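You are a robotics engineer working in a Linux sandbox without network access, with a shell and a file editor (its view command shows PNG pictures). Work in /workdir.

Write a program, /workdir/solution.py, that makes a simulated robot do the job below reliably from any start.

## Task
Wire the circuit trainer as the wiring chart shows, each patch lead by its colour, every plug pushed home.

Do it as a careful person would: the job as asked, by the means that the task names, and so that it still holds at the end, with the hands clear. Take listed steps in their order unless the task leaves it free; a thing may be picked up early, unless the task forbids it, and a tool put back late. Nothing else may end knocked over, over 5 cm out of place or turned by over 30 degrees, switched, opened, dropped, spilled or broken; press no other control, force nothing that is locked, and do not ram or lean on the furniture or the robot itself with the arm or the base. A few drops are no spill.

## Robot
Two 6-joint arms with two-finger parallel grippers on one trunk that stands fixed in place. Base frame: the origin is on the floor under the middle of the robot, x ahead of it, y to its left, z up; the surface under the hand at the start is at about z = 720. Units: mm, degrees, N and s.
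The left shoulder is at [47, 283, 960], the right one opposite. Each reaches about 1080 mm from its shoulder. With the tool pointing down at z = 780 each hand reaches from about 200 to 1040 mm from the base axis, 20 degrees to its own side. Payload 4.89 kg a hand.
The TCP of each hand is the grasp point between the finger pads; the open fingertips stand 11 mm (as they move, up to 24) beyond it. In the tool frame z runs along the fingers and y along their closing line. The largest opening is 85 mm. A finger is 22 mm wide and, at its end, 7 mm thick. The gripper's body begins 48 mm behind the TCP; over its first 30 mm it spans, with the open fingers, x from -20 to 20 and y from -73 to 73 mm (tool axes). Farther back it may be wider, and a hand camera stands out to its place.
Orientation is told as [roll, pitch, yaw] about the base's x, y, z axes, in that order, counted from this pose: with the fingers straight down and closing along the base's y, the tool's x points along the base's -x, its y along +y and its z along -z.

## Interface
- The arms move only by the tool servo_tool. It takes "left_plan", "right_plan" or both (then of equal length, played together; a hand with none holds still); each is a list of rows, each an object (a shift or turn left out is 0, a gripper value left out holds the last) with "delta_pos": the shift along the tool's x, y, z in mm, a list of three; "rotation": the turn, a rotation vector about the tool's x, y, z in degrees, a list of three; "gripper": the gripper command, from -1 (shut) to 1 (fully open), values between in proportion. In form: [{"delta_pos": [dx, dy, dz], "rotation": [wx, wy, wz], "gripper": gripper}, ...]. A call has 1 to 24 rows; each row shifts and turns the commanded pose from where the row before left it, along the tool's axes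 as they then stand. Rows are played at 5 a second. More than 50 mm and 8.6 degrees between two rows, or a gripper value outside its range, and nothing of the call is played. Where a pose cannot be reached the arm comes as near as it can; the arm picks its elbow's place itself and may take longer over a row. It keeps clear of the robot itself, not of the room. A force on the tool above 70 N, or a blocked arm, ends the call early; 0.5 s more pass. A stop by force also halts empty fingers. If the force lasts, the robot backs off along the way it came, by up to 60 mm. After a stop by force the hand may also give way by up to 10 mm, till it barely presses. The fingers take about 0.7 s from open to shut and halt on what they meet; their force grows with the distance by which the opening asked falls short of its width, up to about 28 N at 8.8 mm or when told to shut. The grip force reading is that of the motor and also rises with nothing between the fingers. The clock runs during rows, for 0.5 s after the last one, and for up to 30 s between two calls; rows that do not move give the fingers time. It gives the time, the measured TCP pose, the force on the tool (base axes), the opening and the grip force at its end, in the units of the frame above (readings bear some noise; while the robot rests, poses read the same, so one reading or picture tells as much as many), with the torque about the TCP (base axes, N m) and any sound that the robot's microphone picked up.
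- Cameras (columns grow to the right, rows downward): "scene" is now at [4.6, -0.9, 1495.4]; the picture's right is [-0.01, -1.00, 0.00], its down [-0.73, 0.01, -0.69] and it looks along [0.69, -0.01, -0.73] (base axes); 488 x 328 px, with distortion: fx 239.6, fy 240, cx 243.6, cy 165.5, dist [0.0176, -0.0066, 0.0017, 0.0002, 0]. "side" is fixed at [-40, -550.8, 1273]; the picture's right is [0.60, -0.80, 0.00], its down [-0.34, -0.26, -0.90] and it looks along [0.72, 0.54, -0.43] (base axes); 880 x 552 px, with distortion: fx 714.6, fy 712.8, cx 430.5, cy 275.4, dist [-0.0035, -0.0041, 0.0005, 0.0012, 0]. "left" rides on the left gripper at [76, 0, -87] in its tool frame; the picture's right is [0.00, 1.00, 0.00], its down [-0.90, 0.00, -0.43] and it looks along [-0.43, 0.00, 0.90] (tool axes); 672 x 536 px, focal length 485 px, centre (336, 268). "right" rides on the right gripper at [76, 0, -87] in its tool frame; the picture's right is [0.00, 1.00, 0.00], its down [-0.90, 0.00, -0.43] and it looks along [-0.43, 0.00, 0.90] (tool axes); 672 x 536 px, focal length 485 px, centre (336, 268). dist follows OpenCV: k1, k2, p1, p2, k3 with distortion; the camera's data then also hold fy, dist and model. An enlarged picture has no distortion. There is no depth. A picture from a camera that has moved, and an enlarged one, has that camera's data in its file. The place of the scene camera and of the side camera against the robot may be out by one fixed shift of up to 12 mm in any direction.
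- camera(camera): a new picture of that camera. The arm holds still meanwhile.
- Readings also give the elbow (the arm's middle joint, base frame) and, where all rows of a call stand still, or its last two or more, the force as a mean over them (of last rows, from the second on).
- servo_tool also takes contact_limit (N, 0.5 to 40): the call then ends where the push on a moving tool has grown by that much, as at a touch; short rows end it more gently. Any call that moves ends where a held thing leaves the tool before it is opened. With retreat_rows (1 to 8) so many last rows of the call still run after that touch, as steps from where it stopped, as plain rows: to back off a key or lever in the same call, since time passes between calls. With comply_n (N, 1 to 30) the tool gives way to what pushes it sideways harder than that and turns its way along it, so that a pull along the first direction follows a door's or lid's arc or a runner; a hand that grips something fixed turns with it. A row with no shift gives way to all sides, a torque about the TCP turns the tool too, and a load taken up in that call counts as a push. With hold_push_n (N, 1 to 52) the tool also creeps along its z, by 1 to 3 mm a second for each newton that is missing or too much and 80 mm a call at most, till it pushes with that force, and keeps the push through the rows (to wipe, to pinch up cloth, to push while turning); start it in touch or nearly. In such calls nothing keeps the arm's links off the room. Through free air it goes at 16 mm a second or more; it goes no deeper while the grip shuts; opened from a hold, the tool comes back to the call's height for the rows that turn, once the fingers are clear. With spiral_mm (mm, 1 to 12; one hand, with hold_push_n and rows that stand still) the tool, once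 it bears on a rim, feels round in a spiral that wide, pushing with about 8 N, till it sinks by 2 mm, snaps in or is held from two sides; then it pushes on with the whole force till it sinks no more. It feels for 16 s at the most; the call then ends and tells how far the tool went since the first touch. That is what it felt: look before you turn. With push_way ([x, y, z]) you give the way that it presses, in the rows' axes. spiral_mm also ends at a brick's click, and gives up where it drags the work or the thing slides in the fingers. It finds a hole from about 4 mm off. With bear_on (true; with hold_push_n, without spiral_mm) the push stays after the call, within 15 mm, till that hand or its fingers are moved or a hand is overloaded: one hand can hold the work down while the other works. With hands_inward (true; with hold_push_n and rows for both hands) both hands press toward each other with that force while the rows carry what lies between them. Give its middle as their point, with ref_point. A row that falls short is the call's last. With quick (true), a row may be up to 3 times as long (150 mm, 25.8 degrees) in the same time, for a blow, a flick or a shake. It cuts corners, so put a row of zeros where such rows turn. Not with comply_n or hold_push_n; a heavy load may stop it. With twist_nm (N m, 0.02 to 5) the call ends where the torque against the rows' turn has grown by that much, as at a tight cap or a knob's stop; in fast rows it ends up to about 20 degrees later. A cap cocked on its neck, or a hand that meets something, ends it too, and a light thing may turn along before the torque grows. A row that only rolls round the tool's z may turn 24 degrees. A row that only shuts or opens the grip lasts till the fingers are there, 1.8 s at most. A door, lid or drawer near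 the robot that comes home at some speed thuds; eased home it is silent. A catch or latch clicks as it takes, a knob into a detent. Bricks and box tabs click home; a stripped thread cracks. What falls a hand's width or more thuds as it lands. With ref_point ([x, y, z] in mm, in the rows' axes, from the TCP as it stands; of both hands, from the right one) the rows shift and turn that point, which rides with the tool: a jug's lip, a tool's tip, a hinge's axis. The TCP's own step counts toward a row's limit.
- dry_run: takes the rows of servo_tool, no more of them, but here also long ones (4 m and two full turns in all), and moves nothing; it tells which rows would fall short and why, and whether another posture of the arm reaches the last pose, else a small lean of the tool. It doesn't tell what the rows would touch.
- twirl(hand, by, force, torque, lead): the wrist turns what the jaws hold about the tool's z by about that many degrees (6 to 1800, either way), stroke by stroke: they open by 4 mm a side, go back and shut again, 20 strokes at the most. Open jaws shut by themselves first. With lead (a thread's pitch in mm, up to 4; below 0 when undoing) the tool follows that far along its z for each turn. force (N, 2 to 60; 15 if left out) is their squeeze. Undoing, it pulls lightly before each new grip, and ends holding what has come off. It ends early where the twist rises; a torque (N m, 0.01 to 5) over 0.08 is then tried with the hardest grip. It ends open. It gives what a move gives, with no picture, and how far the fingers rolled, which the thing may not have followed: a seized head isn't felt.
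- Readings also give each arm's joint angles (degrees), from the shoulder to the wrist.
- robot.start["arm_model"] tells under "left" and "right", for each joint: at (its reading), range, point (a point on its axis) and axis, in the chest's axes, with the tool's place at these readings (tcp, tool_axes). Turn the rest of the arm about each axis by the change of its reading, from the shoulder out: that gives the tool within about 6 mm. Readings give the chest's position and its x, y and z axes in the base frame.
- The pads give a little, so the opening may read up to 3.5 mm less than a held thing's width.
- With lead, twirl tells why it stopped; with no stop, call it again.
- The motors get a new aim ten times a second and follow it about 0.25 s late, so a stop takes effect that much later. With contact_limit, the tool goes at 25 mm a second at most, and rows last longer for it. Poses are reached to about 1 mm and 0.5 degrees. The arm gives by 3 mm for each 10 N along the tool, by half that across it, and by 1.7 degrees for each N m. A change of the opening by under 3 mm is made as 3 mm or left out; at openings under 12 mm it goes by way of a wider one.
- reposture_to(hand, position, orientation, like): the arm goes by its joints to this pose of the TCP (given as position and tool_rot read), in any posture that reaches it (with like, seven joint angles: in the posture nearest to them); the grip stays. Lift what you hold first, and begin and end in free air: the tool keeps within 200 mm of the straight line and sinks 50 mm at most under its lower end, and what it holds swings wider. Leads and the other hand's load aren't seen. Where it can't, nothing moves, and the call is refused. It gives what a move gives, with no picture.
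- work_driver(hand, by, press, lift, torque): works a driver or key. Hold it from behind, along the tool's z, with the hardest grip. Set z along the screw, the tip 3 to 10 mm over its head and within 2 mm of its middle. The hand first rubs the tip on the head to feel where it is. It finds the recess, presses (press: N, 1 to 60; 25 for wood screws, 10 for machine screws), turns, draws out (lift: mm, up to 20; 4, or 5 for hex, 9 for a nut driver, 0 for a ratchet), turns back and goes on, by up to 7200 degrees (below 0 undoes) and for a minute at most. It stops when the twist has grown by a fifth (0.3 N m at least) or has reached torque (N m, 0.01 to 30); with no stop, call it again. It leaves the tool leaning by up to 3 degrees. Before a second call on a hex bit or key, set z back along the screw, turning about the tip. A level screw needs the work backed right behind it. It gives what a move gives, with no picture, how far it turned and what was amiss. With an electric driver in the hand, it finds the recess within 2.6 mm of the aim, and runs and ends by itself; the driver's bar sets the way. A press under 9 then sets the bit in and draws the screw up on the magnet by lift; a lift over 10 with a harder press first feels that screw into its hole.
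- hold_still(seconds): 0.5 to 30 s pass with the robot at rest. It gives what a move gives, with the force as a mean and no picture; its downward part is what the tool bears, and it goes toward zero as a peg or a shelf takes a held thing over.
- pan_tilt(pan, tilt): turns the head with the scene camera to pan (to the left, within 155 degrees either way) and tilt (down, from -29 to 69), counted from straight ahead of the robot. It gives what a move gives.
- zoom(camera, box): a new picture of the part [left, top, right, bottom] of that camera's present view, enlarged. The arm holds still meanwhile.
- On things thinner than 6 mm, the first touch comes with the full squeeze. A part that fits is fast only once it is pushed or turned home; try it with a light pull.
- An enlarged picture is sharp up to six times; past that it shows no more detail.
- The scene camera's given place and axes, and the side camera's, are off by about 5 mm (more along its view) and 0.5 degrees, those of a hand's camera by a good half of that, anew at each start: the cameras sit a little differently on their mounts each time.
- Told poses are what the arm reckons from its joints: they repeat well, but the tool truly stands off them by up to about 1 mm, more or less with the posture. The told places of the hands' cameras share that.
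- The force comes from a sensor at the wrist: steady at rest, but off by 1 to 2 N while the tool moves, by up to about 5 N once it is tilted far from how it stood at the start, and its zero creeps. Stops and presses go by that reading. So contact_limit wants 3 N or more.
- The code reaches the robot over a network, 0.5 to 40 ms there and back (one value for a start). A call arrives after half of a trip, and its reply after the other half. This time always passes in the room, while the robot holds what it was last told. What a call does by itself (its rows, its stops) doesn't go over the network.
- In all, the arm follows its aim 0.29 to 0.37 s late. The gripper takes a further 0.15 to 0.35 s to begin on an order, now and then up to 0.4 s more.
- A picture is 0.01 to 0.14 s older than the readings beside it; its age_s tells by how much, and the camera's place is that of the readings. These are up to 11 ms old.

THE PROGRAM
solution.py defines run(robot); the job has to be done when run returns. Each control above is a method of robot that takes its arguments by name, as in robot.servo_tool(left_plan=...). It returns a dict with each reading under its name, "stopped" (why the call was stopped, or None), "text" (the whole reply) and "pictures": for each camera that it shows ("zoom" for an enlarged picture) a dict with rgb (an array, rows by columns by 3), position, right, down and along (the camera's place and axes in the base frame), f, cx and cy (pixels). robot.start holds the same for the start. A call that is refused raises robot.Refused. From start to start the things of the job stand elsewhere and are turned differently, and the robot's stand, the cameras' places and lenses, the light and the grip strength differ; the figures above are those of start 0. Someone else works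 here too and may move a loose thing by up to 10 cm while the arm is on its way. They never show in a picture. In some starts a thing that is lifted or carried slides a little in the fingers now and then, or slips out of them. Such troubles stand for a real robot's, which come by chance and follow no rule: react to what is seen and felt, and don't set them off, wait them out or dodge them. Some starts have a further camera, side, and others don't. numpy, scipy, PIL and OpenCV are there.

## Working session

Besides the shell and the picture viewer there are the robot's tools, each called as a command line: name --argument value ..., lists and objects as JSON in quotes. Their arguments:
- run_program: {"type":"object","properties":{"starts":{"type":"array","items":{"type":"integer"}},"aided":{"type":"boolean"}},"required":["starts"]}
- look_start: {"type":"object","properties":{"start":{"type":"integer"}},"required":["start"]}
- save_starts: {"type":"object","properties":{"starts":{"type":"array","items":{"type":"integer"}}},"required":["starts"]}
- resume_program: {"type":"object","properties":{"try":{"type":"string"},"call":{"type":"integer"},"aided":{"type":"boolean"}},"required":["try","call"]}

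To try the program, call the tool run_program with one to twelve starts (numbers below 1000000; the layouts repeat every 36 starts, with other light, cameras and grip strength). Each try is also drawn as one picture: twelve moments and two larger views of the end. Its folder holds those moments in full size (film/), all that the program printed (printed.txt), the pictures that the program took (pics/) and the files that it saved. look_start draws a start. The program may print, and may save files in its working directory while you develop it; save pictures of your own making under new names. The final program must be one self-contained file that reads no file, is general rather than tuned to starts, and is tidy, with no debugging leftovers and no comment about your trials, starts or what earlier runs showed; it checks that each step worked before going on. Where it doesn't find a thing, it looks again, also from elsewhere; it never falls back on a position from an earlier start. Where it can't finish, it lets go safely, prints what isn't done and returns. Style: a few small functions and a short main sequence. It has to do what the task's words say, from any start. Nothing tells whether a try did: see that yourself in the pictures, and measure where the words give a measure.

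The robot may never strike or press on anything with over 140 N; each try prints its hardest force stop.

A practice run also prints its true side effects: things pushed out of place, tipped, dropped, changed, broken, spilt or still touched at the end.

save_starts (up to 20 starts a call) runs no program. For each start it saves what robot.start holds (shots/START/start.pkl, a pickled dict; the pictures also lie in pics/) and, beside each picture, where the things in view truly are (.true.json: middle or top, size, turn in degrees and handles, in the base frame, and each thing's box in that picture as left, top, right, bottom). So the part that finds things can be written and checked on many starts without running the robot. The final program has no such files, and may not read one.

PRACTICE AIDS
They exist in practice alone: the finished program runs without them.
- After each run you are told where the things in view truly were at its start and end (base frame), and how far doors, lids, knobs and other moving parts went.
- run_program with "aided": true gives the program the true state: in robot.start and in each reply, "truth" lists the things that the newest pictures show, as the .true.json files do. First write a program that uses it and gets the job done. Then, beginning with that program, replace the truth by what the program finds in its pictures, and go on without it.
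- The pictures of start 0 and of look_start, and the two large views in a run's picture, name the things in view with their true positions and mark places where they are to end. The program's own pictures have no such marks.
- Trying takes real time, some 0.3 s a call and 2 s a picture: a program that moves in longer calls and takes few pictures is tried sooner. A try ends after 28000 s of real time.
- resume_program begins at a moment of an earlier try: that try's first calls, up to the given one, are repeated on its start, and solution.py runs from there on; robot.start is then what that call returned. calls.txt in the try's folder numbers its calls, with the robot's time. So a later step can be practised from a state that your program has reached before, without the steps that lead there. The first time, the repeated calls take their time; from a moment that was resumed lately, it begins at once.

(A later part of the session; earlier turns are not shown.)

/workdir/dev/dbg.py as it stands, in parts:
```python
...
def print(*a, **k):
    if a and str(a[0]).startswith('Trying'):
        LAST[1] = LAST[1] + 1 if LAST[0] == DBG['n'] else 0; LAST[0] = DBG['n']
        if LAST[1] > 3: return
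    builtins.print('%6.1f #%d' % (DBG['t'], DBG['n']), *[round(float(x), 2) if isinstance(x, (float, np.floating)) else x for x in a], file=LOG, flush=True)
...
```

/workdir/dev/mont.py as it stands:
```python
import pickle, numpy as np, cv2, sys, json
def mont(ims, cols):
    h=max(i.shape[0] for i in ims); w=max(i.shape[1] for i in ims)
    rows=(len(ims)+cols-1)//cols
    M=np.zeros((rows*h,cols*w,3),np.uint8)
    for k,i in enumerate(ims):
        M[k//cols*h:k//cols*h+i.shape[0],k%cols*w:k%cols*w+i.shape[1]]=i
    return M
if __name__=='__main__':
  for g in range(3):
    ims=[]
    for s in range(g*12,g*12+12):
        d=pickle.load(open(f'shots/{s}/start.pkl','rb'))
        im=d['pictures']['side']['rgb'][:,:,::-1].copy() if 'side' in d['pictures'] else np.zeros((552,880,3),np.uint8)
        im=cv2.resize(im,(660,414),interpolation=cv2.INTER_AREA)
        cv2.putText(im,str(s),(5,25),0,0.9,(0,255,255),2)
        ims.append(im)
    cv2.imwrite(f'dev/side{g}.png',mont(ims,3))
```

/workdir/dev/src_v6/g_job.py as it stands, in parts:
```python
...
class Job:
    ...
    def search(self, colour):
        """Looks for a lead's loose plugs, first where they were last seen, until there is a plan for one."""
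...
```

```bash
cd /workdir; cat src/d_plug.py; ls runs | tail -20
```

```text
# ---------------------------------------------------------------- finding plugs and cords

class Plug(namedtuple("Plug", "centre pin boot score")):
    """The middle of a plug's body, the directions of its pin and boot, and how well the pictures showed it."""

    @property
    def tip(self):
        return self.centre + (PLUG_HALF + PIN_LENGTH) * self.pin

    @property
    def spine(self):
        return self.centre + np.outer(np.linspace(-11, 11, 6), self.pin)

    @property
    def boot_line(self):
        return self.centre + BOOT_AT * self.pin + np.outer(np.arange(PLUG_RADIUS, BOOT_END + 1, 2), self.boot)

    @property
    def surface(self):
        rims = [self.centre + end * self.pin + PLUG_RADIUS * around(self.pin, 10) for end in (-PLUG_HALF, 0, PLUG_HALF)]
        return np.concatenate(rims + [[self.tip]])

    def within(self, pose):
        return Plug(pose.local(self.centre[None])[0], self.pin @ pose.R, self.boot @ pose.R, self.score)

    def out_of(self, pose):
        return Plug(pose.point(self.centre), pose.R @ self.pin, pose.R @ self.boot, self.score)


def tint(view, colour):
    """A picture that is high where a lead's colour is."""
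    if ("tint", colour) not in view.maps:
        r, g, b = np.moveaxis(cv2.GaussianBlur(view.rgb, (0, 0), 0.7) / view.white.astype(np.float32), -1, 0)
        level = np.maximum(np.maximum(r, g), b) + 12
        view.maps["tint", colour] = {
            "red": lambda: np.minimum(r - 2 * g + b, r - g) / level / 0.6,
            "blue": lambda: (b - np.maximum(r, g)) / level / 0.42,
            "yellow": lambda: np.minimum(2 * g - r - b, r - b - np.maximum(g - r, 0) * 3) / level / 0.5,
            "black": lambda: -np.log(level - 6) / 0.9}[colour]()
    return view.maps["tint", colour]


def likeness(view, colour, scale):
    """0 to 1: how surely each pixel belongs to a lead of that colour."""
    if ("likeness", colour) not in view.maps:
        amount = tint(view, colour)
        if colour == "black":
            disc = cv2.getStructuringElement(cv2.MORPH_ELLIPSE, (int(30 * scale) | 1,) * 2)
            darker = amount - cv2.morphologyEx(cv2.blur(amount, (3, 3)), cv2.MORPH_OPEN, disc)
            r, g, b = np.moveaxis(cv2.GaussianBlur(view.rgb, (0, 0), 1.0) / view.white.astype(np.float32), -1, 0)
            coloured = np.abs(r - b) / (np.maximum(r, b) + 15)
            amount = darker * np.clip((0.42 - coloured) / 0.2, 0, 1)
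        view.maps["likeness", colour] = np.clip((amount - 0.3) / 0.35, 0, 1).astype(np.float32)
    return view.maps["likeness", colour]


def free_depth(view, room):
    """How deep each pixel sees before it meets the kit: 0 on the fingers, below 0 on the trainer's devices."""
    if "depth" not in view.maps:
        height, width = view.rgb.shape[:2]
        rows, columns = np.arange(0.5, height, 2), np.arange(0.5, width, 2)
        pixels = grid(rows, columns)[:, ::-1]
        rays = np.c_[(pixels - view.centre) / view.f, np.ones(len(pixels))] @ view.camera.R.T
        depth = np.full(len(pixels), 2000.0, np.float32)
        for frame, boxes in ((room.kit, BOARD_BOXES), (room.panel, TRAINER_BOXES)):
            origin, inverse = frame.local(view.camera.p[None])[0], (1 / (frame.R.T @ rays.T + 1e-9)).astype(np.float32)
            for box in boxes:
                a, b = (box - origin).astype(np.float32)[:, :, None] * inverse
                enter, leave = np.minimum(a, b).max(0), np.maximum(a, b).min(0)
                depth = np.where((0 < enter) & (enter < np.minimum(leave, np.abs(depth))), -enter if box[1, 2] > 0 else enter, depth)
        depth = cv2.resize(depth.reshape(len(rows), -1), (width, height), interpolation=cv2.INTER_NEAREST)
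        for box, _ in hand_boxes(view.opening)[:4] + hand_boxes(view.opening)[5:9]:
            corners = view.project(view.tool.world(grid(*(box + [[-1.5], [1.5]]).T)))
            cv2.fillConvexPoly(depth, cv2.convexHull(np.clip(corners, -5000, 5000).astype(np.int32)), 0)
        view.maps["depth"] = depth
    return view.maps["depth"]


def visible(view, room, points, plain=True):
    """Which points nothing hides; if plain, only those that are not seen against a device."""
    depth = view.sample(free_depth(view, room), points, order=0)
    return (depth if plain else np.abs(depth)) > view.f / view.scale(points) - 1.5


def outline(view, centre, axis):
    """Points on the outline of a plug's body as this camera sees it, and the outward direction at each."""
    sight = centre - view.camera.p
    depth = square_to(sight, axis)
    across, lean = np.cross(axis, depth), PLUG_RADIUS / max(sight @ depth, 2 * PLUG_RADIUS)
    points, outward = [], []
    for sign in (1, -1):
        rim = sign * across * np.sqrt(1 - lean ** 2) - depth * lean
        along = np.linspace(1.5 - PLUG_HALF, PLUG_HALF - 1.5, 14)[:, None]
        points.append(centre + along * axis + PLUG_RADIUS * rim)
        outward.append(np.tile(rim, (14, 1)))
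        end = centre + sign * PLUG_HALF * axis
        shows = (end - view.camera.p) @ axis * sign < 0
        angle = np.radians(np.linspace(-60, 60, 9))[:, None]
        rims = np.sin(angle) * across + np.cos(angle) * depth * (1 if shows else -1)
        points.append(end + PLUG_RADIUS * rims)
        normals = np.cross(np.cross(axis, rims), points[-1] - view.camera.p)
        outward.append(unit(normals) * np.sign(normals @ axis * sign)[:, None])
    return np.concatenate(points), np.concatenate(outward)


def edge_offsets(view, image, points, outward, span):
    """How far out from each point the picture's value falls most steeply, and by how much it falls."""
    step = 0.5 / view.scale(points.mean(0))
    offsets = np.arange(-span - 3 * step, span + 3.5 * step, step)
    profile = view.sample(image, points[:, None] + outward[:, None] * offsets[:, None], np.nan)
    fall, offsets = np.nan_to_num(profile[:, :-6] - profile[:, 6:]), offsets[3:-3]
    best = np.argmax(fall * (1 - 0.5 * (offsets / span) ** 2), 1)
    strength = fall[np.arange(len(best)), best]
    near = np.abs(np.arange(len(offsets)) - best[:, None]) <= 4
    peak = np.maximum(fall - strength[:, None] / 2, 0) * near + 1e-9
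    return peak @ offsets / peak.sum(1), strength


def fit_body(views, room, colour, centre, axis, spans=(5, 4, 3, 2, 1.5), stiffness=0.02):
    """Fits the body's outline to the edges in all views; gives the centre, the axis and the share that fits.

    The stiffness, a number or a matrix over shifts and turns, holds the fit to its first guess.
    """
    moved, stiffness = np.zeros(6), np.dot(stiffness, np.eye(6))
    for span in spans:
        rows, gaps, weights = [], [], []
        for view in views:
            points, outward = outline(view, centre, axis)
            gap, strength = edge_offsets(view, tint(view, colour), points, outward, span)
            seen = visible(view, room, points + 1.5 * outward, False) | visible(view, room, points + 3 * UP, False)
            rows.append(np.c_[outward, np.cross(points - centre, outward) / PLUG_HALF][seen])
            gaps.append(gap[seen])
            weights.append(np.clip(strength[seen] / 0.3, 0, 1))
        rows, gaps, weights, change = np.concatenate(rows), np.concatenate(gaps), np.concatenate(weights), np.zeros(6)
        for tolerance in (span, span / 2, span / 3, span / 4):
            trust = weights / (1 + ((gaps - rows @ change) / tolerance) ** 2) ** 2
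            change = np.linalg.solve(rows.T @ (rows * trust[:, None]) + stiffness + 0.04 * span * np.eye(6),
                                     rows.T @ (trust * gaps) - stiffness @ moved)
        centre, axis, moved = centre + change[:3], turn(np.degrees(change[3:] / PLUG_HALF)) @ axis, moved + change
    return centre, axis, np.sum(weights * (np.abs(gaps - rows @ change) < 0.7)) / max(len(gaps), min(24 * len(views), 70))


def votes(views, room, images, points):
    """The mean of the pictures over the views that see each point, and how many those are."""
    seen = np.array([visible(view, room, points) for view in views])
    values = np.array([view.sample(image, points) for view, image in zip(views, images)])
    return (values * seen).sum(0) / np.maximum(seen.sum(0), 1), seen.sum(0)


def pin_evidence(views, room, centre, axis):
    """How clearly a thin pin stands out beyond the body in that direction."""
    found, line = [], centre + np.outer(PLUG_HALF + np.arange(2, PIN_LENGTH - 1.5), axis)
    for view in views:
        across = unit(np.cross(axis, centre - view.camera.p))
        strip = line[:, None] + np.outer(np.arange(-3.2, 3.3, 0.4), across)
        rgb = np.log(np.stack([view.sample(view.rgb[..., c], strip, 100) for c in range(3)], -1) + 15)
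        seen = visible(view, room, line) & ~behind_body(view, centre, axis, line)
        if seen.sum() >= 4:
            profile = np.median(rgb[seen], 0)
            inner = profile[5:12, None]
            found.append(np.minimum(norm(inner - profile[:2]).min(1), norm(inner - profile[-2:]).min(1)).max())
    return np.mean(np.minimum(found, 0.8)) / 0.8 if found else 0.3


def behind_body(view, centre, axis, points, margin=0.8):
    """Which points fall on the body in this picture, or within a margin of it."""
    rim, outward = outline(view, centre, axis)
    sides = ConvexHull(view.project(rim + margin * outward)).equations
    return (view.project(points) @ sides[:, :2].T + sides[:, 2]).max(-1) < 0


def boot_evidence(views, room, colour, centre, axis):
    """The likeliest direction of the boot if the pin points that way, and how well it shows."""
    ways = around(axis, 48)
    points = centre + BOOT_AT * axis + ways[:, None] * np.arange(8.5, BOOT_END + 1, 1.5)[:, None]
    total, count = 0.0, 0.0
    for view in views:
        seen = visible(view, room, points) & ~behind_body(view, centre, axis, points)
        image = likeness(view, colour, view.scale(centre))
        total, count = total + (view.sample(image, points) * seen).sum(1), count + seen.sum(1)
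    score = (total + 1.0) / (count + 3.0) * (room.kit_distance(points[:, -1]) > -0.5)
    score = ndimage.gaussian_filter1d(score, 0.8, mode="wrap")
    return ways[np.argmax(score)], score.max()


def settled(room, centre, axis):
    """A body's centre and axis, raised at either end as far as its shadow has sunk it into the board or the table."""
    ends = centre + np.outer([-PLUG_HALF, PLUG_HALF], axis)
    sunk = -room.kit_distance(ends + PLUG_RADIUS * square_to(-UP, axis), BOARD_BOXES[:2], [])
    ends += np.outer(np.clip(sunk, 0, 4.5), UP)
    return ends.mean(0), unit(ends[1] - ends[0])


def orient(views, room, colour, centre, axis, score):
    """Tells the pin's end from the top by the pin and by where the boot sits."""
    choices = []
    for pin in (axis, -axis):
        boot, boot_score = boot_evidence(views, room, colour, centre, pin)
        buried = room.kit_distance(centre[None] + (PLUG_HALF + 9) * pin)[0] < -1.5
        evidence = boot_score + pin_evidence(views, room, centre, pin) - 2 * buried + 6 * (pin[2] < -0.9)
        choices.append((evidence, Plug(centre, pin, boot, score)))
    return max(choices, key=lambda choice: choice[0])[1]


def find_plugs(views, room, colour, middle, reach):
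    """The plugs of one colour that the views show within reach of a place, best first."""
    span, ways = np.arange(-reach, reach, 3.5), unit(grid(*[np.arange(-3, 4)] * 2, np.arange(4)))
    ways = np.unique(ways[norm(ways) > 0].round(3), axis=0)
    points = grid(middle[0] + span, middle[1] + span, room.kit.p[2] + np.arange(-46.5, 63, 3.5))
    cores = []
    for view in views:
        scale = view.scale(middle)
        disc = cv2.getStructuringElement(cv2.MORPH_ELLIPSE, (int(6 * scale) | 1,) * 2)
        cores.append(cv2.erode(cv2.GaussianBlur(likeness(view, colour, scale), (0, 0), 1.2 * scale), disc))
    points = points[np.sum([view.sample(core, points, order=0) > 0.3 for view, core in zip(views, cores)], 0) >= 2]
    points = points[room.distance(points) > 3.5]
    vote, count = votes(views, room, cores, points)
    vote *= np.minimum(count, 3) / 3
    points, vote = points[vote > 0.25], vote[vote > 0.25]
    fits = []
    for _ in range(14):
        if not len(vote) or vote.max() < 0.25:
            break
        seed = points[np.argmax(vote)]
        vote[norm(points - seed) < 11] = 0
        centres = seed + ways[:, None] * np.arange(-12, 13, 3)[:, None]
        lines = centres[:, :, None] + ways[:, None, None] * np.linspace(-13, 13, 7)[:, None]
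        filled = (votes(views, room, cores, lines)[0] * (room.kit_distance(lines.reshape(-1, 3)) > 3).reshape(lines.shape[:-1])).mean(2)
        way, shift = np.unravel_index(np.argmax(filled), filled.shape)
        centre, axis, share = fit_body(views, room, colour, centres[way, shift], ways[way])
        body = Plug(centre, axis, None, 0).spine
        vote[cKDTree(body).query(points)[0] < 9 * (share > 0.5)] = 0
        if room.distance(body).min() > 3:
            fits.append(Plug(centre, axis, None, share * np.sqrt(votes(views, room, cores, body)[0].mean())))
    plugs = []
    for fit in sorted(fits, key=lambda fit: -fit.score):
        if fit.score > 0.15 and all(cKDTree(plug.spine).query(fit.spine)[0].min() > 9 for plug in plugs):
            plugs.append(orient(views, room, colour, *settled(room, fit.centre, fit.pin), fit.score))
    return plugs


def printed_places(views, room):
    """For each lead's colour, the places in the panel's frame where the bare panel looks like it."""
    face, places = grid(np.arange(-90, 90), np.arange(-160, 160), [0]), {}
    for colour in COLOURS:
        images = [likeness(view, colour, view.scale(room.kit.p)) for view in views]
        places[colour] = cKDTree(face[votes(views, room, images, room.panel.world(face))[0] > 0.25])
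    return places


def lead_points(views, room, middle, reach, height, without=(), step=2.5):
    """For each colour, the points round a place that the views agree belong to its lead, leaving out some plugs."""
    span = np.arange(-reach, reach, step)
    points = grid(middle[0] + span, middle[1] + span, np.arange(TABLE_Z + 1.5, middle[2] + height, step))
    masks = []
    for view in views:
        scale = view.scale(middle)
        disc = cv2.getStructuringElement(cv2.MORPH_ELLIPSE, (int(0.6 * step * scale) | 1,) * 2)
        masks.append(sum(cv2.dilate((likeness(view, colour, scale) > 0.5).astype(np.uint8), disc) << bit
                         for bit, colour in enumerate(COLOURS)))
    points = points[np.sum([view.sample(mask, points, order=0) > 0 for view, mask in zip(views, masks)], 0) >= 3]
    points = points[(room.kit_distance(points) > 1) & (room.chart_distance(points) > 6)]
    hits, misses = np.zeros((len(COLOURS), len(points))), np.zeros(len(points))
    for view, mask in zip(views, masks):
        seen, found = visible(view, room, points), view.sample(mask, points, order=0)
        for plug in without:
            seen &= ~covered(view, plug, points)
        rays = points - view.camera.p
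        behind = room.panel.local(view.camera.p + rays * (room.kit.p[2] - view.camera.p[2]) / rays[:, 2:])
        for bit, colour in enumerate(COLOURS):
            hits[bit] += seen & (found >> bit & 1 > 0) & (room.prints[colour].query(behind, distance_upper_bound=3)[0] > 2.5)
        misses += seen & (found == 0)
    return {colour: points[(count >= 3) & (misses == 0)] for colour, count in zip(COLOURS, hits)}


def covered(view, plug, points):
    """Which points fall on a plug's body or boot in this picture."""
    boot = cKDTree(view.project(plug.boot_line)).query(view.project(points))[0] < 4.5 * view.scale(plug.centre)
    return boot | behind_body(view, plug.centre, plug.pin, points, 2.0)


def cord_pieces(points):
    """Places on a cord and its direction at each, as rows of six, from the points that belong to its lead."""
    tree, pieces, left = cKDTree(points), [], np.ones(len(points), bool)
    while left.any():
        seed = points[np.argmax(left)]
        left[tree.query_ball_point(seed, 8)] = False
        middle = points[tree.query_ball_point(seed, 6)].mean(0)
        near = points[tree.query_ball_point(middle, 11)]
        if len(near) > 10:
            spread, axes = np.linalg.eigh(np.cov(near.T))
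            if spread[0] < 4 and spread[2] > max(20, 2.5 * spread[1]):
                pieces.append(np.r_[(middle + near.mean(0)) / 2, axes[:, 2]])
    return np.reshape(pieces, (-1, 6))


def standing_plug(views, room, colour, terminal):
    """How well a lead's colour fills the space over a socket, and the plug that fits best there."""
    centre = room.socket(terminal) + PLUG_HALF * UP
    images = [likeness(view, colour, view.scale(centre)) for view in views]
    filled, count = votes(views, room, images, centre + np.outer(np.arange(0, 15, 2), UP))
    fits = [fit_body(views, room, colour, centre + lift * UP, -UP, (3, 2, 1.5, 1), 0.3) for lift in (0, 5, 10)]
    centre, pin, share = max(fits, key=lambda fit: fit[2])
    return filled.mean() if count.mean() > 1.5 else np.nan, Plug(centre, pin, None, share)
035_start78
035_start88
035_start91
035_start99
036_start91
037_start77
038_start104
039_start113
039_start124
039_start143
039_start144
039_start180
039_start79
039_start80
039_start81
039_start82
039_start83
039_start84
039_start85
040_start82
```

```bash
cd /workdir; cat runs/039_*/dbg.txt runs/035_*/dbg.txt runs/026_*/dbg.txt | grep heard | sed 's/.*heard/heard/' | sort | uniq -c; grep -n "force\|heard\|set in\|STOP\|Trying" runs/039_start82/dbg.txt | sed -n 1,110p | cut -c1-140
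```

```text
      4 heard : pop
    290 heard : snap
      3 heard : thud
12: 103.5 #87       force [ 0.5  0.7 -1. ] z -82.8 w 12.9
20: 170.7 #130       force [ 0.9  0.8 -2.1] z -78.3 w 12.9
22: 209.0 #147   set in 96 pecks 3 at 1.0 -0.3 depth 11.5 boot -10,0,0
23: 216.2 #151       force [ 0.3  0.1 -0.4] z 57.1 w 0.0
25: 223.1 #154       force [-1.5  0.6 17.1] z 2.3 w 0.0
26: 224.4 #155       heard : snap
27: 224.4 #155       force [-2.5  2.4 19.4] z -0.6 w 0.0
37: 265.0 #189       force [ 1.   0.7 -2.5] z -80.6 w 12.9
39: 310.8 #207       heard : snap
40: 310.8 #207       force [-0.1 -1.5 12.4] z -17.1 w 12.9
41: 310.8 #207   set in 13 pecks 3 at 0.9 -0.5 depth 12.7 boot -8,6,0
42: 318.4 #211       force [ 0.1  0.4 -0.7] z 57.3 w 0.0
43: 324.7 #214       force [-0.5 -0.9 12. ] z -0.3 w 0.0
44: 326.0 #215       force [-1.4 -0.4 17.9] z -0.4 w 0.0
54: 368.7 #249       force [ 0.7  0.5 -0.5] z -48.1 w 12.9
56: 399.4 #263       heard : snap
57: 399.4 #263   set in L pecks 1 at 0.9 0.1 depth 14.9 boot -6,-8,0
58: 406.7 #267       force [ 0.6  0.1 -1.5] z 56.8 w 0.0
59: 412.5 #270       force [-0.8  1.2 10.7] z -0.4 w 0.0
60: 413.8 #271       force [-1.5  1.9 17.7] z -0.4 w 0.0
66: 431.7 #286       force [ 1.2  0.  -1.4] z 195.4 w 0.0
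77: 490.5 #323       force [ 2.   0.3 -2.9] z -83.5 w 12.9
84: 541.1 #352       force [ 2.7 -0.8 -3.5] z -79.0 w 12.9
86: 577.2 #366   set in 95 pecks 1 at 1.0 0.2 depth 9.6 boot 9,-4,0
87: 584.2 #370       force [ 2.2 -0.3 -2.9] z 57.0 w 0.0
88: 590.9 #373       force [-1.9  2.2 20.5] z 3.7 w 0.0
89: 592.2 #374       heard : snap
90: 592.2 #374       force [-2.   1.9 18.2] z -0.3 w 0.0
104: 647.1 #421       force [-0.3  0.2  0.4] z -45.0 w 12.9
106: 674.5 #435       heard : snap
107: 674.5 #435   set in A1 pecks 1 at 0.9 0.3 depth 14.4 boot -5,-9,0
108: 681.5 #439       force [-0.3 -0.3  0.9] z 56.7 w 0.0
109: 687.0 #442       force [-2.6 -2.  16.3] z 0.2 w 0.0
110: 688.3 #443       force [-2.   0.1 20.6] z 0.2 w 0.0
111: 689.6 #444       force [-1.   0.  26.9] z 0.2 w 0.0
112: 690.9 #445       force [-2.1 -0.7 32.9] z 0.1 w 0.0
122: 731.8 #478       force [ 0.8 -3.3  0.3] z -62.6 w 2.5
127: 791.5 #511       force [ 1.2 -3.7  0. ] z -78.5 w 12.9
129: 829.6 #527       heard : snap
130: 829.6 #527   set in 14 pecks 2 at 0.5 -0.0 depth 13.9 boot -10,1,-0
131: 836.9 #531       force [-0.9 -0.7 -1. ] z 56.6 w 0.0
132: 843.9 #534   STOP stopped in row 11 (right hand): the force on the tool passed its limit at 78 N (the readings are from after the stop)
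133: 846.5 #536       force [-1.7 -0.9 10.8] z 0.4 w 0.0
134: 847.8 #537       force [-1.4 -0.4 18.9] z 1.7 w 0.0
135: 849.1 #538       force [-1.2 -1.9 25.3] z 1.0 w 0.0
136: 850.4 #539       force [-1.6 -0.4 29.2] z 0.8 w 0.0
137: 851.7 #540       force [-1.1  0.2 34.3] z 0.4 w 0.0
146: 868.6 #555       force [-0.2  0.3  0.8] z 198.7 w 0.0
158: 930.2 #592       force [-0.8  0.   0.9] z -47.6 w 12.9
160: 961.1 #606   set in A2 pecks 1 at 1.0 -0.1 depth 12.4 boot -9,5,0
161: 968.7 #610       force [-0.9  0.1 -0.2] z 58.1 w 0.0
163: 974.4 #613       heard : snap
164: 974.4 #613       force [-1.3 -1.2 15. ] z 0.4 w 0.0
177:1016.4 #647       force [-0.7  0.6  0.8] z -77.0 w 1.7
182:1063.5 #675       force [ 0.9 -3.  -1. ] z -78.4 w 12.9
184:1104.5 #687   set in N pecks 1 at 1.2 0.2 depth 9.1 boot -10,3,-0
185:1111.4 #691       force [-1.3  0.2 -0.7] z 57.0 w 0.0
186:1118.1 #694       heard : snap
187:1118.1 #694       force [-1.7  0.4 14.4] z 1.0 w 0.0
197:1135.0 #709       force [-0.6  0.4  0.6] z 197.4 w 0.0
198:1154.7 #712       force [-4.2 -0.8 15.7] z 0.2 w 0.0
199:1156.0 #713       force [-3.6 -1.2 21.9] z 0.1 w 0.0
210:1173.5 #728       force [-0.7  0.2  0.7] z 199.1 w 0.0
211:1186.3 #731       force [-2.8 -1.8 14.3] z 0.4 w 0.0
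212:1187.6 #732       force [-2.9 -3.2 20.4] z 0.4 w 0.0
213:1188.9 #733       force [-2.3 -1.6 25.3] z 0.3 w 0.0
214:1190.2 #734       force [-2.9 -2.5 31.1] z 0.2 w 0.0
215:1201.2 #739       force [-1.8  0.2 11.6] z 0.2 w 0.0
216:1202.5 #740       force [-3.3 -0.5 17.4] z 0.1 w 0.0
217:1203.8 #741       force [-2.7 -1.3 22.6] z 0.1 w 0.0
218:1219.2 #746       force [-3.1 -1.1 13.1] z 0.3 w 0.0
219:1220.7 #747       force [-2.5 -1.2 19.1] z 0.2 w 0.0
220:1222.0 #748       force [-3.7 -0.1 25.7] z 0.2 w 0.0
221:1223.3 #749       force [-3.3 -1.1 31.4] z 0.1 w 0.0
222:1236.7 #754       force [-2.8 -1.3 14.3] z 0.3 w 0.0
223:1238.0 #755       force [-2.8 -0.9 20.1] z 0.2 w 0.0
224:1239.2 #756       force [-3.9 -1.4 26.4] z 0.2 w 0.0
225:1240.5 #757       force [-2.8 -1.9 32.1] z 0.1 w 0.0
226:1253.5 #762   STOP stopped in row 11 (right hand): the force on the tool passed its limit at 92 N (the readings are from after the stop)
227:1257.3 #765       force [-1.   0.9 15.9] z 0.3 w 0.0
228:1258.6 #766       force [-2.3  0.2 22.6] z 0.2 w 0.0
229:1259.9 #767       force [-3.7 -1.  28.9] z 0.2 w 0.0
230:1261.2 #768       force [-2.9 -1.3 35.1] z 0.1 w 0.0
232:1272.4 #773       force [-2.6 -1.3 14.2] z 0.3 w 0.0
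233:1273.7 #774       force [-2.3 -1.8 20.5] z 0.2 w 0.0
234:1275.0 #775       force [-3.8 -0.7 27. ] z 0.2 w 0.0
235:1276.3 #776       force [-5.4 -0.7 33.5] z 0.1 w 0.0
236:1294.6 #781       force [-2.7  0.7 13.3] z 0.7 w 0.0
237:1295.9 #782       force [-2.3 -0.6 16.8] z 0.2 w 0.0
238:1297.2 #783       force [-3.5 -1.4 22.6] z 0.2 w 0.0
239:1298.5 #784       force [-3.1 -2.5 28.3] z 0.2 w 0.0
240:1299.8 #785       force [-3.5 -1.9 34. ] z 0.1 w 0.0
242:1318.2 #790       force [-3.5 -1.5 14.5] z 0.2 w 0.0
243:1319.5 #791       force [-3.2 -1.8 21.1] z 0.2 w 0.0
244:1320.8 #792       force [-4.6 -1.2 27.8] z 0.1 w 0.0
```

```bash
cd /workdir; ls runs/039_start82 | head -20; grep -n -i "heard" runs/039_start82/calls.txt | head -3; head -c 600 runs/039_start82/calls.txt
```

```text
calls.txt
dbg.pkl
dbg.txt
dbg_v00.pkl
dbg_v01.pkl
film
film.png
pics
printed.txt
solution.py
1 2.1 s servo_tool
2 4.8 s servo_tool
3 4.8 s zoom
4 5.2 s dry_run
5 8.4 s servo_tool
6 8.5 s camera
7 8.9 s dry_run
8 10.8 s servo_tool
9 10.8 s camera
10 11.3 s dry_run
11 13.8 s servo_tool
12 13.8 s camera
13 14.3 s dry_run
14 16.8 s servo_tool
15 16.8 s camera
16 17.3 s dry_run
17 22.0 s servo_tool
18 22.0 s camera
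19 22.5 s dry_run
20 24.8 s servo_tool
21 24.8 s camera
22 25.3 s dry_run
23 28.8 s servo_tool
24 28.8 s dry_run
25 32.7 s servo_tool
26 32.8 s camera
27 33.2 s dry_run
28 35.1 s servo_tool
29 35.2 s camera
30 35.7 s dry_run
31 38.2 s servo_tool
32 38.2 s camera
33 38.8 s dry_ru# Notes (dev)
```

```bash
cd /workdir; cat dev/exp.py; echo -----; cat dev/exp1.py; echo ----; cat runs/040_start82/dbg.txt | cut -c1-200 | head -40; python - <<'E'
import glob,re,collections
c=collections.Counter()
for d in glob.glob('runs/03[59]_*')+glob.glob('runs/026_*'):
    calls={int(l.split()[0]):l.split()[3] for l in open(d+'/calls.txt') if l[0].isdigit()}
    for l in open(d+'/dbg.txt'):
        if 'heard' in l:
            c[calls.get(int(re.search(r'#(\d+)',l).group(1))),l.split(':')[-1].strip()]+=1
print(c)
E
```

```text
def restore(robot, name, call, home=None):
    """Job as it was at the last check_panel/best_plan/carry_out before that call."""
    D = pickle.load(open('/workdir/runs/%s/dbg.pkl' % name, 'rb'))
    import glob
    for p in sorted(glob.glob('/workdir/runs/%s/dbg_v*.pkl' % name)): D['views'] += pickle.load(open(p, 'rb'))
    def back(x):
        if isinstance(x, tuple) and x and isinstance(x[0], str):
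            if x[0] in ('Job', 'Hand', 'Room'): return x
            return globals()[x[0]](*[back(y) for y in x[1:]])
        return [back(y) for y in x] if isinstance(x, list) else x
    jobs = [e for e in D['events'] if e['args'] and isinstance(e['args'][0], tuple) and e['args'][0][0] == 'Job']
    e = [e for e in jobs if e['n'] <= call][-1]; J = e['args'][0]
    rb = Spy(robot); now = robot.start
    rb.start = dict(D['start'], pictures=pickle.load(open('/workdir/shots/0/start.pkl', 'rb'))['pictures'])
    job = Job(rb); r = J[1]
    room = job.room = Room(Pose(*r[1]), Pose(*r[2])); room.plugged = set(r[3]); room.prints = r[4]
    if len(r) > 5: room.slid = Pose(*r[5])
    for h in job.hands:
        h.reply = now; h.aim = h.pose; h.opening = 0.0 if h.width < 14.5 else float(round(h.width))
        v = [v for v in D['views'] if v['side'] == h.side][8]; told, cam = Pose(*v['told']), Pose(*v['camera'])
        h.mount = np.r_[told.local(cam.p[None])[0], Rotation.from_matrix(told.R.T @ cam.R).as_rotvec(degrees=True)]; h.white = v['white']
        own = [x['args'][0] for x in jobs if x['args'][0][5][1] == h.side]
        h.kit = Pose(*own[0][1][1]) if own else room.kit
        if J[5][1] == h.side: job.hand = h
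    job.on_panel = J[2]; job.moves = Counter(J[4]); job.home = set(room.plugged if home is None else home)
    job.wiring = {'red': ('L', '95'), 'black': ('13', '96'), 'yellow': ('A1', '14'), 'blue': ('N', 'A2')}
    DBG['n'] = call
    plans = [x for x in D['events'] if x['name'] == 'carry_out' and x['n'] <= call]
    plan = back(plans[-1]['args'][2]) if plans else None
    if plan: plan = plan._replace(hand=[h for h in job.hands if h.side == plan.hand[1]][0])
    return job, plan
def run(robot):
    try: body(robot)
    except Exception: print(traceback.format_exc()); builtins.print(traceback.format_exc()[-600:])
    dump(START)
START = {}

def fresh(robot, start):
    """A new Job in a resumed state."""
    rb = Spy(robot); now = robot.start
    rb.start = pickle.load(open('/workdir/shots/%d/start.pkl' % start, 'rb')); START.update(rb.start)
    job = Job(rb)
    for h in job.hands: h.reply = now; h.aim = h.pose; h.opening = 0.0 if h.width < 14.5 else float(round(h.width))
    return job
-----
def body(robot):
    side = 'right'; r = robot.start
    R = Rotation.from_euler("xyz", r[side + "_tool_rot"], degrees=True).as_matrix() @ TOOL_DOWN
    def go(rows, **k):
        r = robot.servo_tool(**{side + '_plan': [{'delta_pos': (R.T @ np.array(d, float)).tolist()} for d in rows]}, **k)
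        print(r[side + '_position'], r[side + '_tool_rot'], r[side + '_force'], r[side + '_torque'], r[side + '_width'], r[side + '_gripper_force'], r['stopped'])
        return r
    print(r[side + '_position'], r[side + '_tool_rot'], r[side + '_force'])
    go([[0, 0, -3]] * 7)
    for k in range(14):
        r = go([[0, 0, -1]] + [[0, 0, 0]] * 6)
        if k in (2, 8) or r['stopped']:
            for cam in ('scene', 'side', side):
                try: pic = robot.camera(camera=cam)['pictures'][cam]
                except Exception: continue
                c = View(pic).project(np.array(r[side + '_position']) - 25 * UP); h = 100 if cam == side else 20
                z = robot.zoom(camera=cam, box=[int(c[0] - h), int(c[1] - h), int(c[0] + h), int(c[1] + h)])['pictures']['zoom']
                cv2.imwrite('z_%02d_%s.png' % (k, cam), np.asarray(z['rgb'], np.uint8)[:, :, ::-1])
        if r['stopped']: print(r['text']); break
----
   0.0 #0 [554.7, 4.5, 854.4] [0.2, 0.2, 45.2] [-0.6, -0.2, 0.9]
   0.0 #0 [554.6, 4.6, 834.0] [0.2, 0.2, 45.2] [-0.8, 0.4, 3.5] [-0.07, -0.05, 0.02] 0.0 31.3 None
   0.0 #0 [554.5, 4.5, 833.8] [0.2, 0.2, 45.2] [-1.4, -0.2, 5.7] [-0.06, -0.01, 0.01] 0.0 31.3 None
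   0.0 #0 [554.4, 4.5, 833.5] [0.2, 0.2, 45.2] [-1.9, -0.7, 7.9] [-0.04, 0.0, 0.02] 0.0 31.2 None
   0.0 #0 [554.2, 4.5, 833.3] [0.2, 0.2, 45.2] [-2.2, -0.6, 9.2] [-0.08, 0.02, 0.03] 0.0 31.1 None
   0.0 #0 [554.1, 4.4, 833.0] [0.2, 0.2, 45.2] [-2.3, -0.7, 9.7] [-0.11, 0.02, 0.02] 0.0 31.1 None
   0.0 #0 [554.1, 4.4, 832.8] [0.2, 0.3, 45.2] [-2.7, -1.2, 12.0] [-0.13, 0.04, 0.01] 0.0 31.3 None
   0.0 #0 [554.1, 4.5, 832.5] [0.2, 0.2, 45.2] [-3.4, -1.6, 14.3] [-0.1, 0.05, 0.01] 0.0 31.7 None
   0.0 #0 [554.1, 4.6, 832.3] [0.1, 0.2, 45.2] [-3.8, -1.8, 16.1] [-0.11, 0.05, 0.0] 0.0 31.9 None
   0.0 #0 [554.1, 4.6, 832.3] [0.2, 0.2, 45.2] [-3.7, -2.1, 16.3] [-0.07, 0.06, -0.01] 0.0 31.1 None
   0.0 #0 [554.1, 4.6, 832.1] [0.1, 0.3, 45.2] [-4.0, -2.5, 18.6] [-0.1, 0.11, 0.01] 0.0 30.6 None
   0.0 #0 [554.1, 4.6, 832.0] [0.1, 0.3, 45.2] [-4.7, -2.3, 20.5] [-0.21, 0.11, 0.01] 0.0 31.0 None
   0.0 #0 [554.0, 4.6, 831.4] [0.2, 0.3, 45.3] [-5.1, -2.9, 22.9] [-0.09, 0.16, 0.01] 0.0 31.3 None
   0.0 #0 [554.5, 4.2, 830.9] [0.1, 0.2, 45.2] [-5.9, -3.0, 22.9] [-0.13, 0.05, 0.0] 0.0 33.9 None
   0.0 #0 [554.6, 4.3, 830.9] [0.1, 0.2, 45.2] [-6.0, -3.4, 25.9] [-0.14, 0.12, 0.02] 0.0 33.7 None
   0.0 #0 [554.6, 4.4, 830.9] [0.1, 0.2, 45.2] [-6.9, -3.8, 27.8] [-0.15, 0.08, 0.0] 0.0 33.9 None
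Counter({('servo_tool', 'snap'): 290, ('servo_tool', 'pop'): 4, ('servo_tool', 'thud'): 3})
```

```bash
cd /workdir; python - <<'E'
import glob,re,collections,numpy as np
out=[]
for d in sorted(glob.glob('runs/03[59]_*')+glob.glob('runs/026_*')+glob.glob('runs/020_*')):
    L=open(d+'/dbg.txt').read().split('\n'); fs=[]
    for i,l in enumerate(L):
        if 'heard : snap' in l:
            p=L[i-1]
            m=re.search(r'force \[(.*)\] z (\S+) w (\S+)',p)
            if m and float(m.group(3))<1 and float(m.group(2))<20:
                fs.append((float(m.group(1).split()[2]),float(m.group(2))))
    st=[re.search(r'at (\d+) N',l).group(1) for l in L if 'passed its limit' in l]
    print(d[5:],sum('heard : snap' in l for l in L),sum('heard : pop' in l for l in L),max(fs) if fs else None,st)
E
```

```text
020_start49 8 0 (48.2, 3.4) []
020_start50 8 0 (24.0, 3.4) []
020_start51 8 0 (24.7, 4.7) []
020_start52 6 0 (21.5, 4.0) []
020_start53 8 0 (21.2, 4.0) []
020_start54 8 0 (44.6, 4.6) []
020_start55 8 0 (44.2, 4.1) []
020_start56 8 0 (25.6, 4.9) []
020_start57 8 0 (22.7, 3.7) []
020_start58 8 0 (23.6, 4.3) []
020_start59 8 0 (24.5, 3.8) []
020_start60 8 0 (17.4, 1.5) []
026_start61 8 0 (24.1, 3.7) []
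026_start62 8 0 (27.5, 1.9) []
026_start63 7 0 (22.2, 3.9) []
026_start64 8 0 (24.2, 4.0) []
026_start65 8 0 (27.5, 3.9) []
026_start66 8 0 (40.4, 1.0) []
026_start67 8 0 (25.2, 4.7) []
026_start68 9 1 (27.0, 5.1) ['70']
026_start69 8 0 (26.3, 0.7) []
026_start70 8 0 (20.6, 2.3) []
026_start71 8 0 (21.3, 3.3) ['87']
026_start72 7 0 (24.1, 3.4) []
035_start104 8 0 (23.8, 4.2) []
035_start107 8 0 (22.6, 5.1) []
035_start108 9 1 (20.0, 4.4) []
035_start73 8 0 None []
035_start74 8 0 (21.2, 4.0) []
035_start75 8 0 (22.3, 4.4) []
035_start76 8 0 (21.7, 4.0) []
035_start77 8 0 (19.3, 3.6) []
035_start78 8 0 (19.4, 4.5) []
035_start88 8 0 (28.8, 4.2) ['70']
035_start91 8 0 (27.8, 3.9) []
035_start99 9 1 (35.3, 1.5) []
039_start113 8 0 (23.6, 2.3) []
039_start124 8 0 (28.6, 1.9) []
039_start143 8 0 (21.3, 4.4) []
039_start144 8 0 (24.3, 4.0) []
039_start180 8 0 (25.5, 3.9) []
039_start79 8 0 (22.3, 4.5) []
039_start80 8 0 (22.6, 3.5) []
039_start81 9 1 (22.6, 4.6) []
039_start82 8 0 (20.5, 3.7) ['78', '92']
039_start83 8 0 (24.0, 5.0) []
039_start84 8 0 (27.5, 0.8) []
039_start85 8 0 (20.6, 3.6) []
```

```bash
cd /workdir; cat dev/load.py; for d in runs/039_*; do echo $d $(grep PANEL $d/dbg.txt | grep -o 'PROUD [A-Z0-9]*' | tr '\n' ' '); done; cat runs/039_*/dbg.txt | grep ' stand ' | awk '$6<0.6 || $6=="nan"' | awk '{print $4,$6}' | sort | awk '{printf "%s:%s ",$1,$2}'
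```

```text
import sys,glob,pickle,time,os
sys.path.insert(0,'/workdir/dev')
from mont import mont
for f in sorted(glob.glob('/workdir/src/*.py')): exec(compile(open(f).read(),f,'exec'))
np.set_printoptions(suppress=True,precision=2,linewidth=180)
def unconv(x):
    if isinstance(x,dict) and 'rgb' in x:
        v=View.__new__(View); v.__dict__.update(x); v.rgb=v.rgb.astype(np.float32); v.told=Pose(*v.told); v.camera=Pose(*v.camera); v.maps={}; return v
    if isinstance(x,tuple) and len(x)==2 and isinstance(x[0],np.ndarray): return Pose(*x)
    if isinstance(x,list): return [unconv(y) for y in x]
    return x
DATA={int(p.split('start')[1].split('/')[0]):p for p in glob.glob('/workdir/runs/00[89]_*/data.pkl')}
def load(s): return {k:unconv(v) for k,v in pickle.load(open(DATA[s],'rb')).items()}
def bgr(v): return np.ascontiguousarray(v.rgb[:,:,::-1].astype(np.uint8))
def show(ims,cols,sc=1,name='a'):
    cv2.imwrite(f'/workdir/dev/{name}.png',mont([cv2.resize(i,None,fx=sc,fy=sc,interpolation=cv2.INTER_AREA) for i in ims],cols))
def draw(v,plugs,pts=None,cord=None):
    im=bgr(v)
    if pts is not None and len(pts):
        for q in v.project(pts): cv2.circle(im,tuple(q.round().astype(int)),0,(255,255,255),-1)
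    for p in plugs:
        for q in v.project(outline(v,p.centre,p.pin)[0]): cv2.circle(im,tuple(q.round().astype(int)),1,(0,255,0),-1)
        for a,b,c in ((p.centre+17*p.pin,p.centre+31*p.pin,(255,0,255)),(p.centre+7*p.pin+7*p.boot,p.centre+7*p.pin+17*p.boot,(255,255,0))):
            cv2.line(im,*[tuple(v.project(x).round().astype(int)) for x in (a,b)],c,1)
    if cord is not None:
        for q in v.project(cord): cv2.circle(im,tuple(q.round().astype(int)),2,(255,0,255),-1)
    return im
def crop(im,v,p,r):
    c=np.clip(v.project(np.array(p,float)).astype(int),r,[im.shape[1]-r,im.shape[0]-r]); return im[c[1]-r:c[1]+r,c[0]-r:c[0]+r]
def refit_chart(D):
    pl,q=find_marks(D['chart','left'],CHART_RINGS,TABLE_Z,CHART_LEAN,place_of(D['chartpose']),(42,42,9))
    return standing_at(pl,TABLE_Z,CHART_LEAN)
class Run:
    def __init__(s,name):
        s.D=pickle.load(open(f'/workdir/runs/{name}/dbg.pkl','rb')); s.events=s.D['events']; s.cache={}
        for p in sorted(glob.glob(f'/workdir/runs/{name}/dbg_v*.pkl')): s.D['views']+=pickle.load(open(p,'rb'))
    def view(s,i):
        x=dict(s.D['views'][i]); v=View.__new__(View); v.__dict__.update(x)
        v.rgb=cv2.imdecode(x['rgb'],1).astype(np.float32); v.told=Pose(*v.told); v.camera=Pose(*v.camera); v.maps={}; return v
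    def prints(s,r):
        if 'p' not in s.cache:
            e=[e for e in s.events if e['name']=='check_panel'][0]; s.cache['p']=printed_places([s.view(e['v']+k) for k in range(4)],r)
        return s.cache['p']
    def back(s,x):
        if isinstance(x,tuple) and x and isinstance(x[0],str):
            k=x[0]
            if k=='Room': r=Room(Pose(*x[1]),Pose(*x[2])); r.plugged=set(x[3]); r.prints=x[4] if len(x)>4 else s.prints(r); r.slid=Pose(*x[5]) if len(x)>5 else r.slid; return r
            if k=='Hand':
                class R: pass
                rb=R(); rb.start=s.D['start']; rb.dry_run=lambda **k:{'text':'every row is in reach'}; h=Hand(rb,x[1]); h.aim=Pose(*x[2]); h.opening=x[3]; h.load=x[4] if len(x)>4 else h.load; return h
            if k=='Job':
                class R: pass
                rb=R(); rb.start=s.D["start"]; rb.dry_run=lambda **k:{"text":"every row is in reach"}; j=Job(rb); j.room=s.back(x[1]); j.on_panel=x[2]; j.failed=s.back(x[3]) if len(x)>5 else []; j.moves=Counter(x[4])
                if len(x)>5: h=s.back(x[5]); j.hands=[h if o.side==h.side else o for o in j.hands]; j.hand=h
                for o in j.hands: o.aim=o.aim if len(x)>5 and o is j.hand else o.rest
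                j.wiring={'red':('L','95'),'black':('13','96'),'yellow':('A1','14'),'blue':('N','A2')}; return j
            return globals()[k](*[s.back(y) for y in x[1:]])
        if isinstance(x,list): return [s.back(y) for y in x]
        return x
    def lp(s,i):
        e=s.events[i]; job,views,colour,spot=s.back(e['args']); return job,[s.view(k) for k in views],colour,spot,s.back(e.get('out'))
runs/039_start113
runs/039_start124 PROUD A1
runs/039_start143
runs/039_start144 PROUD 14
runs/039_start180 PROUD 14
runs/039_start79
runs/039_start80
runs/039_start81 PROUD 96 PROUD 96 PROUD 96 PROUD 96
runs/039_start82 PROUD A2
runs/039_start83 PROUD 96
runs/039_start84 PROUD L
runs/039_start85
13:0.28 13:0.56 96:0.29 96:0.34 96:0.34 96:0.37 96:0.38 96:0.38 96:0.39 96:0.39 96:0.40 96:0.40 96:0.40 96:0.40 96:0.41 96:0.41 96:0.41 96:0.42 96:0.42 96:0.42 96:0.42 96:0.42 96:0.43 96:0.57 96:0.59 A1:0.20 A1:0.20 A1:0.20 A1:0.20 A1:0.21 A1:0.21 A1:0.21 A1:0.22 A1:0.22 A1:0.23 L:0.20 L:0.20 L:0.21 L:0.21 L:0.21 L:0.21 L:0.21 L:0.23 L:0.23 L:0.23 L:0.23 L:0.24 L:0.24 L:0.24 L:0.24 L:0.24 L:0.24 L:0.25 L:0.27 L:0.27 L:0.28 L:0.30 L:0.30 L:0.31 L:0.31 L:0.32 L:0.34 L:0.34 N:0.20 N:0.20 N:0.20 N:0.21 N:0.21 N:0.21 N:0.21 N:0.21 N:0.21 N:0.21 N:0.21 N:0.21 N:0.22 N:0.22 N:0.22 N:0.22 N:0.23 N:0.23 N:0.23 N:0.24 N:0.24 N:0.25 N:0.25 N:0.25 N:0.25 N:0.25 N:0.25 N:0.26 N:0.26 N:0.26 N:0.26 N:0.26 N:0.29 N:0.29 N:0.30 N:0.31 N:0.31 
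```

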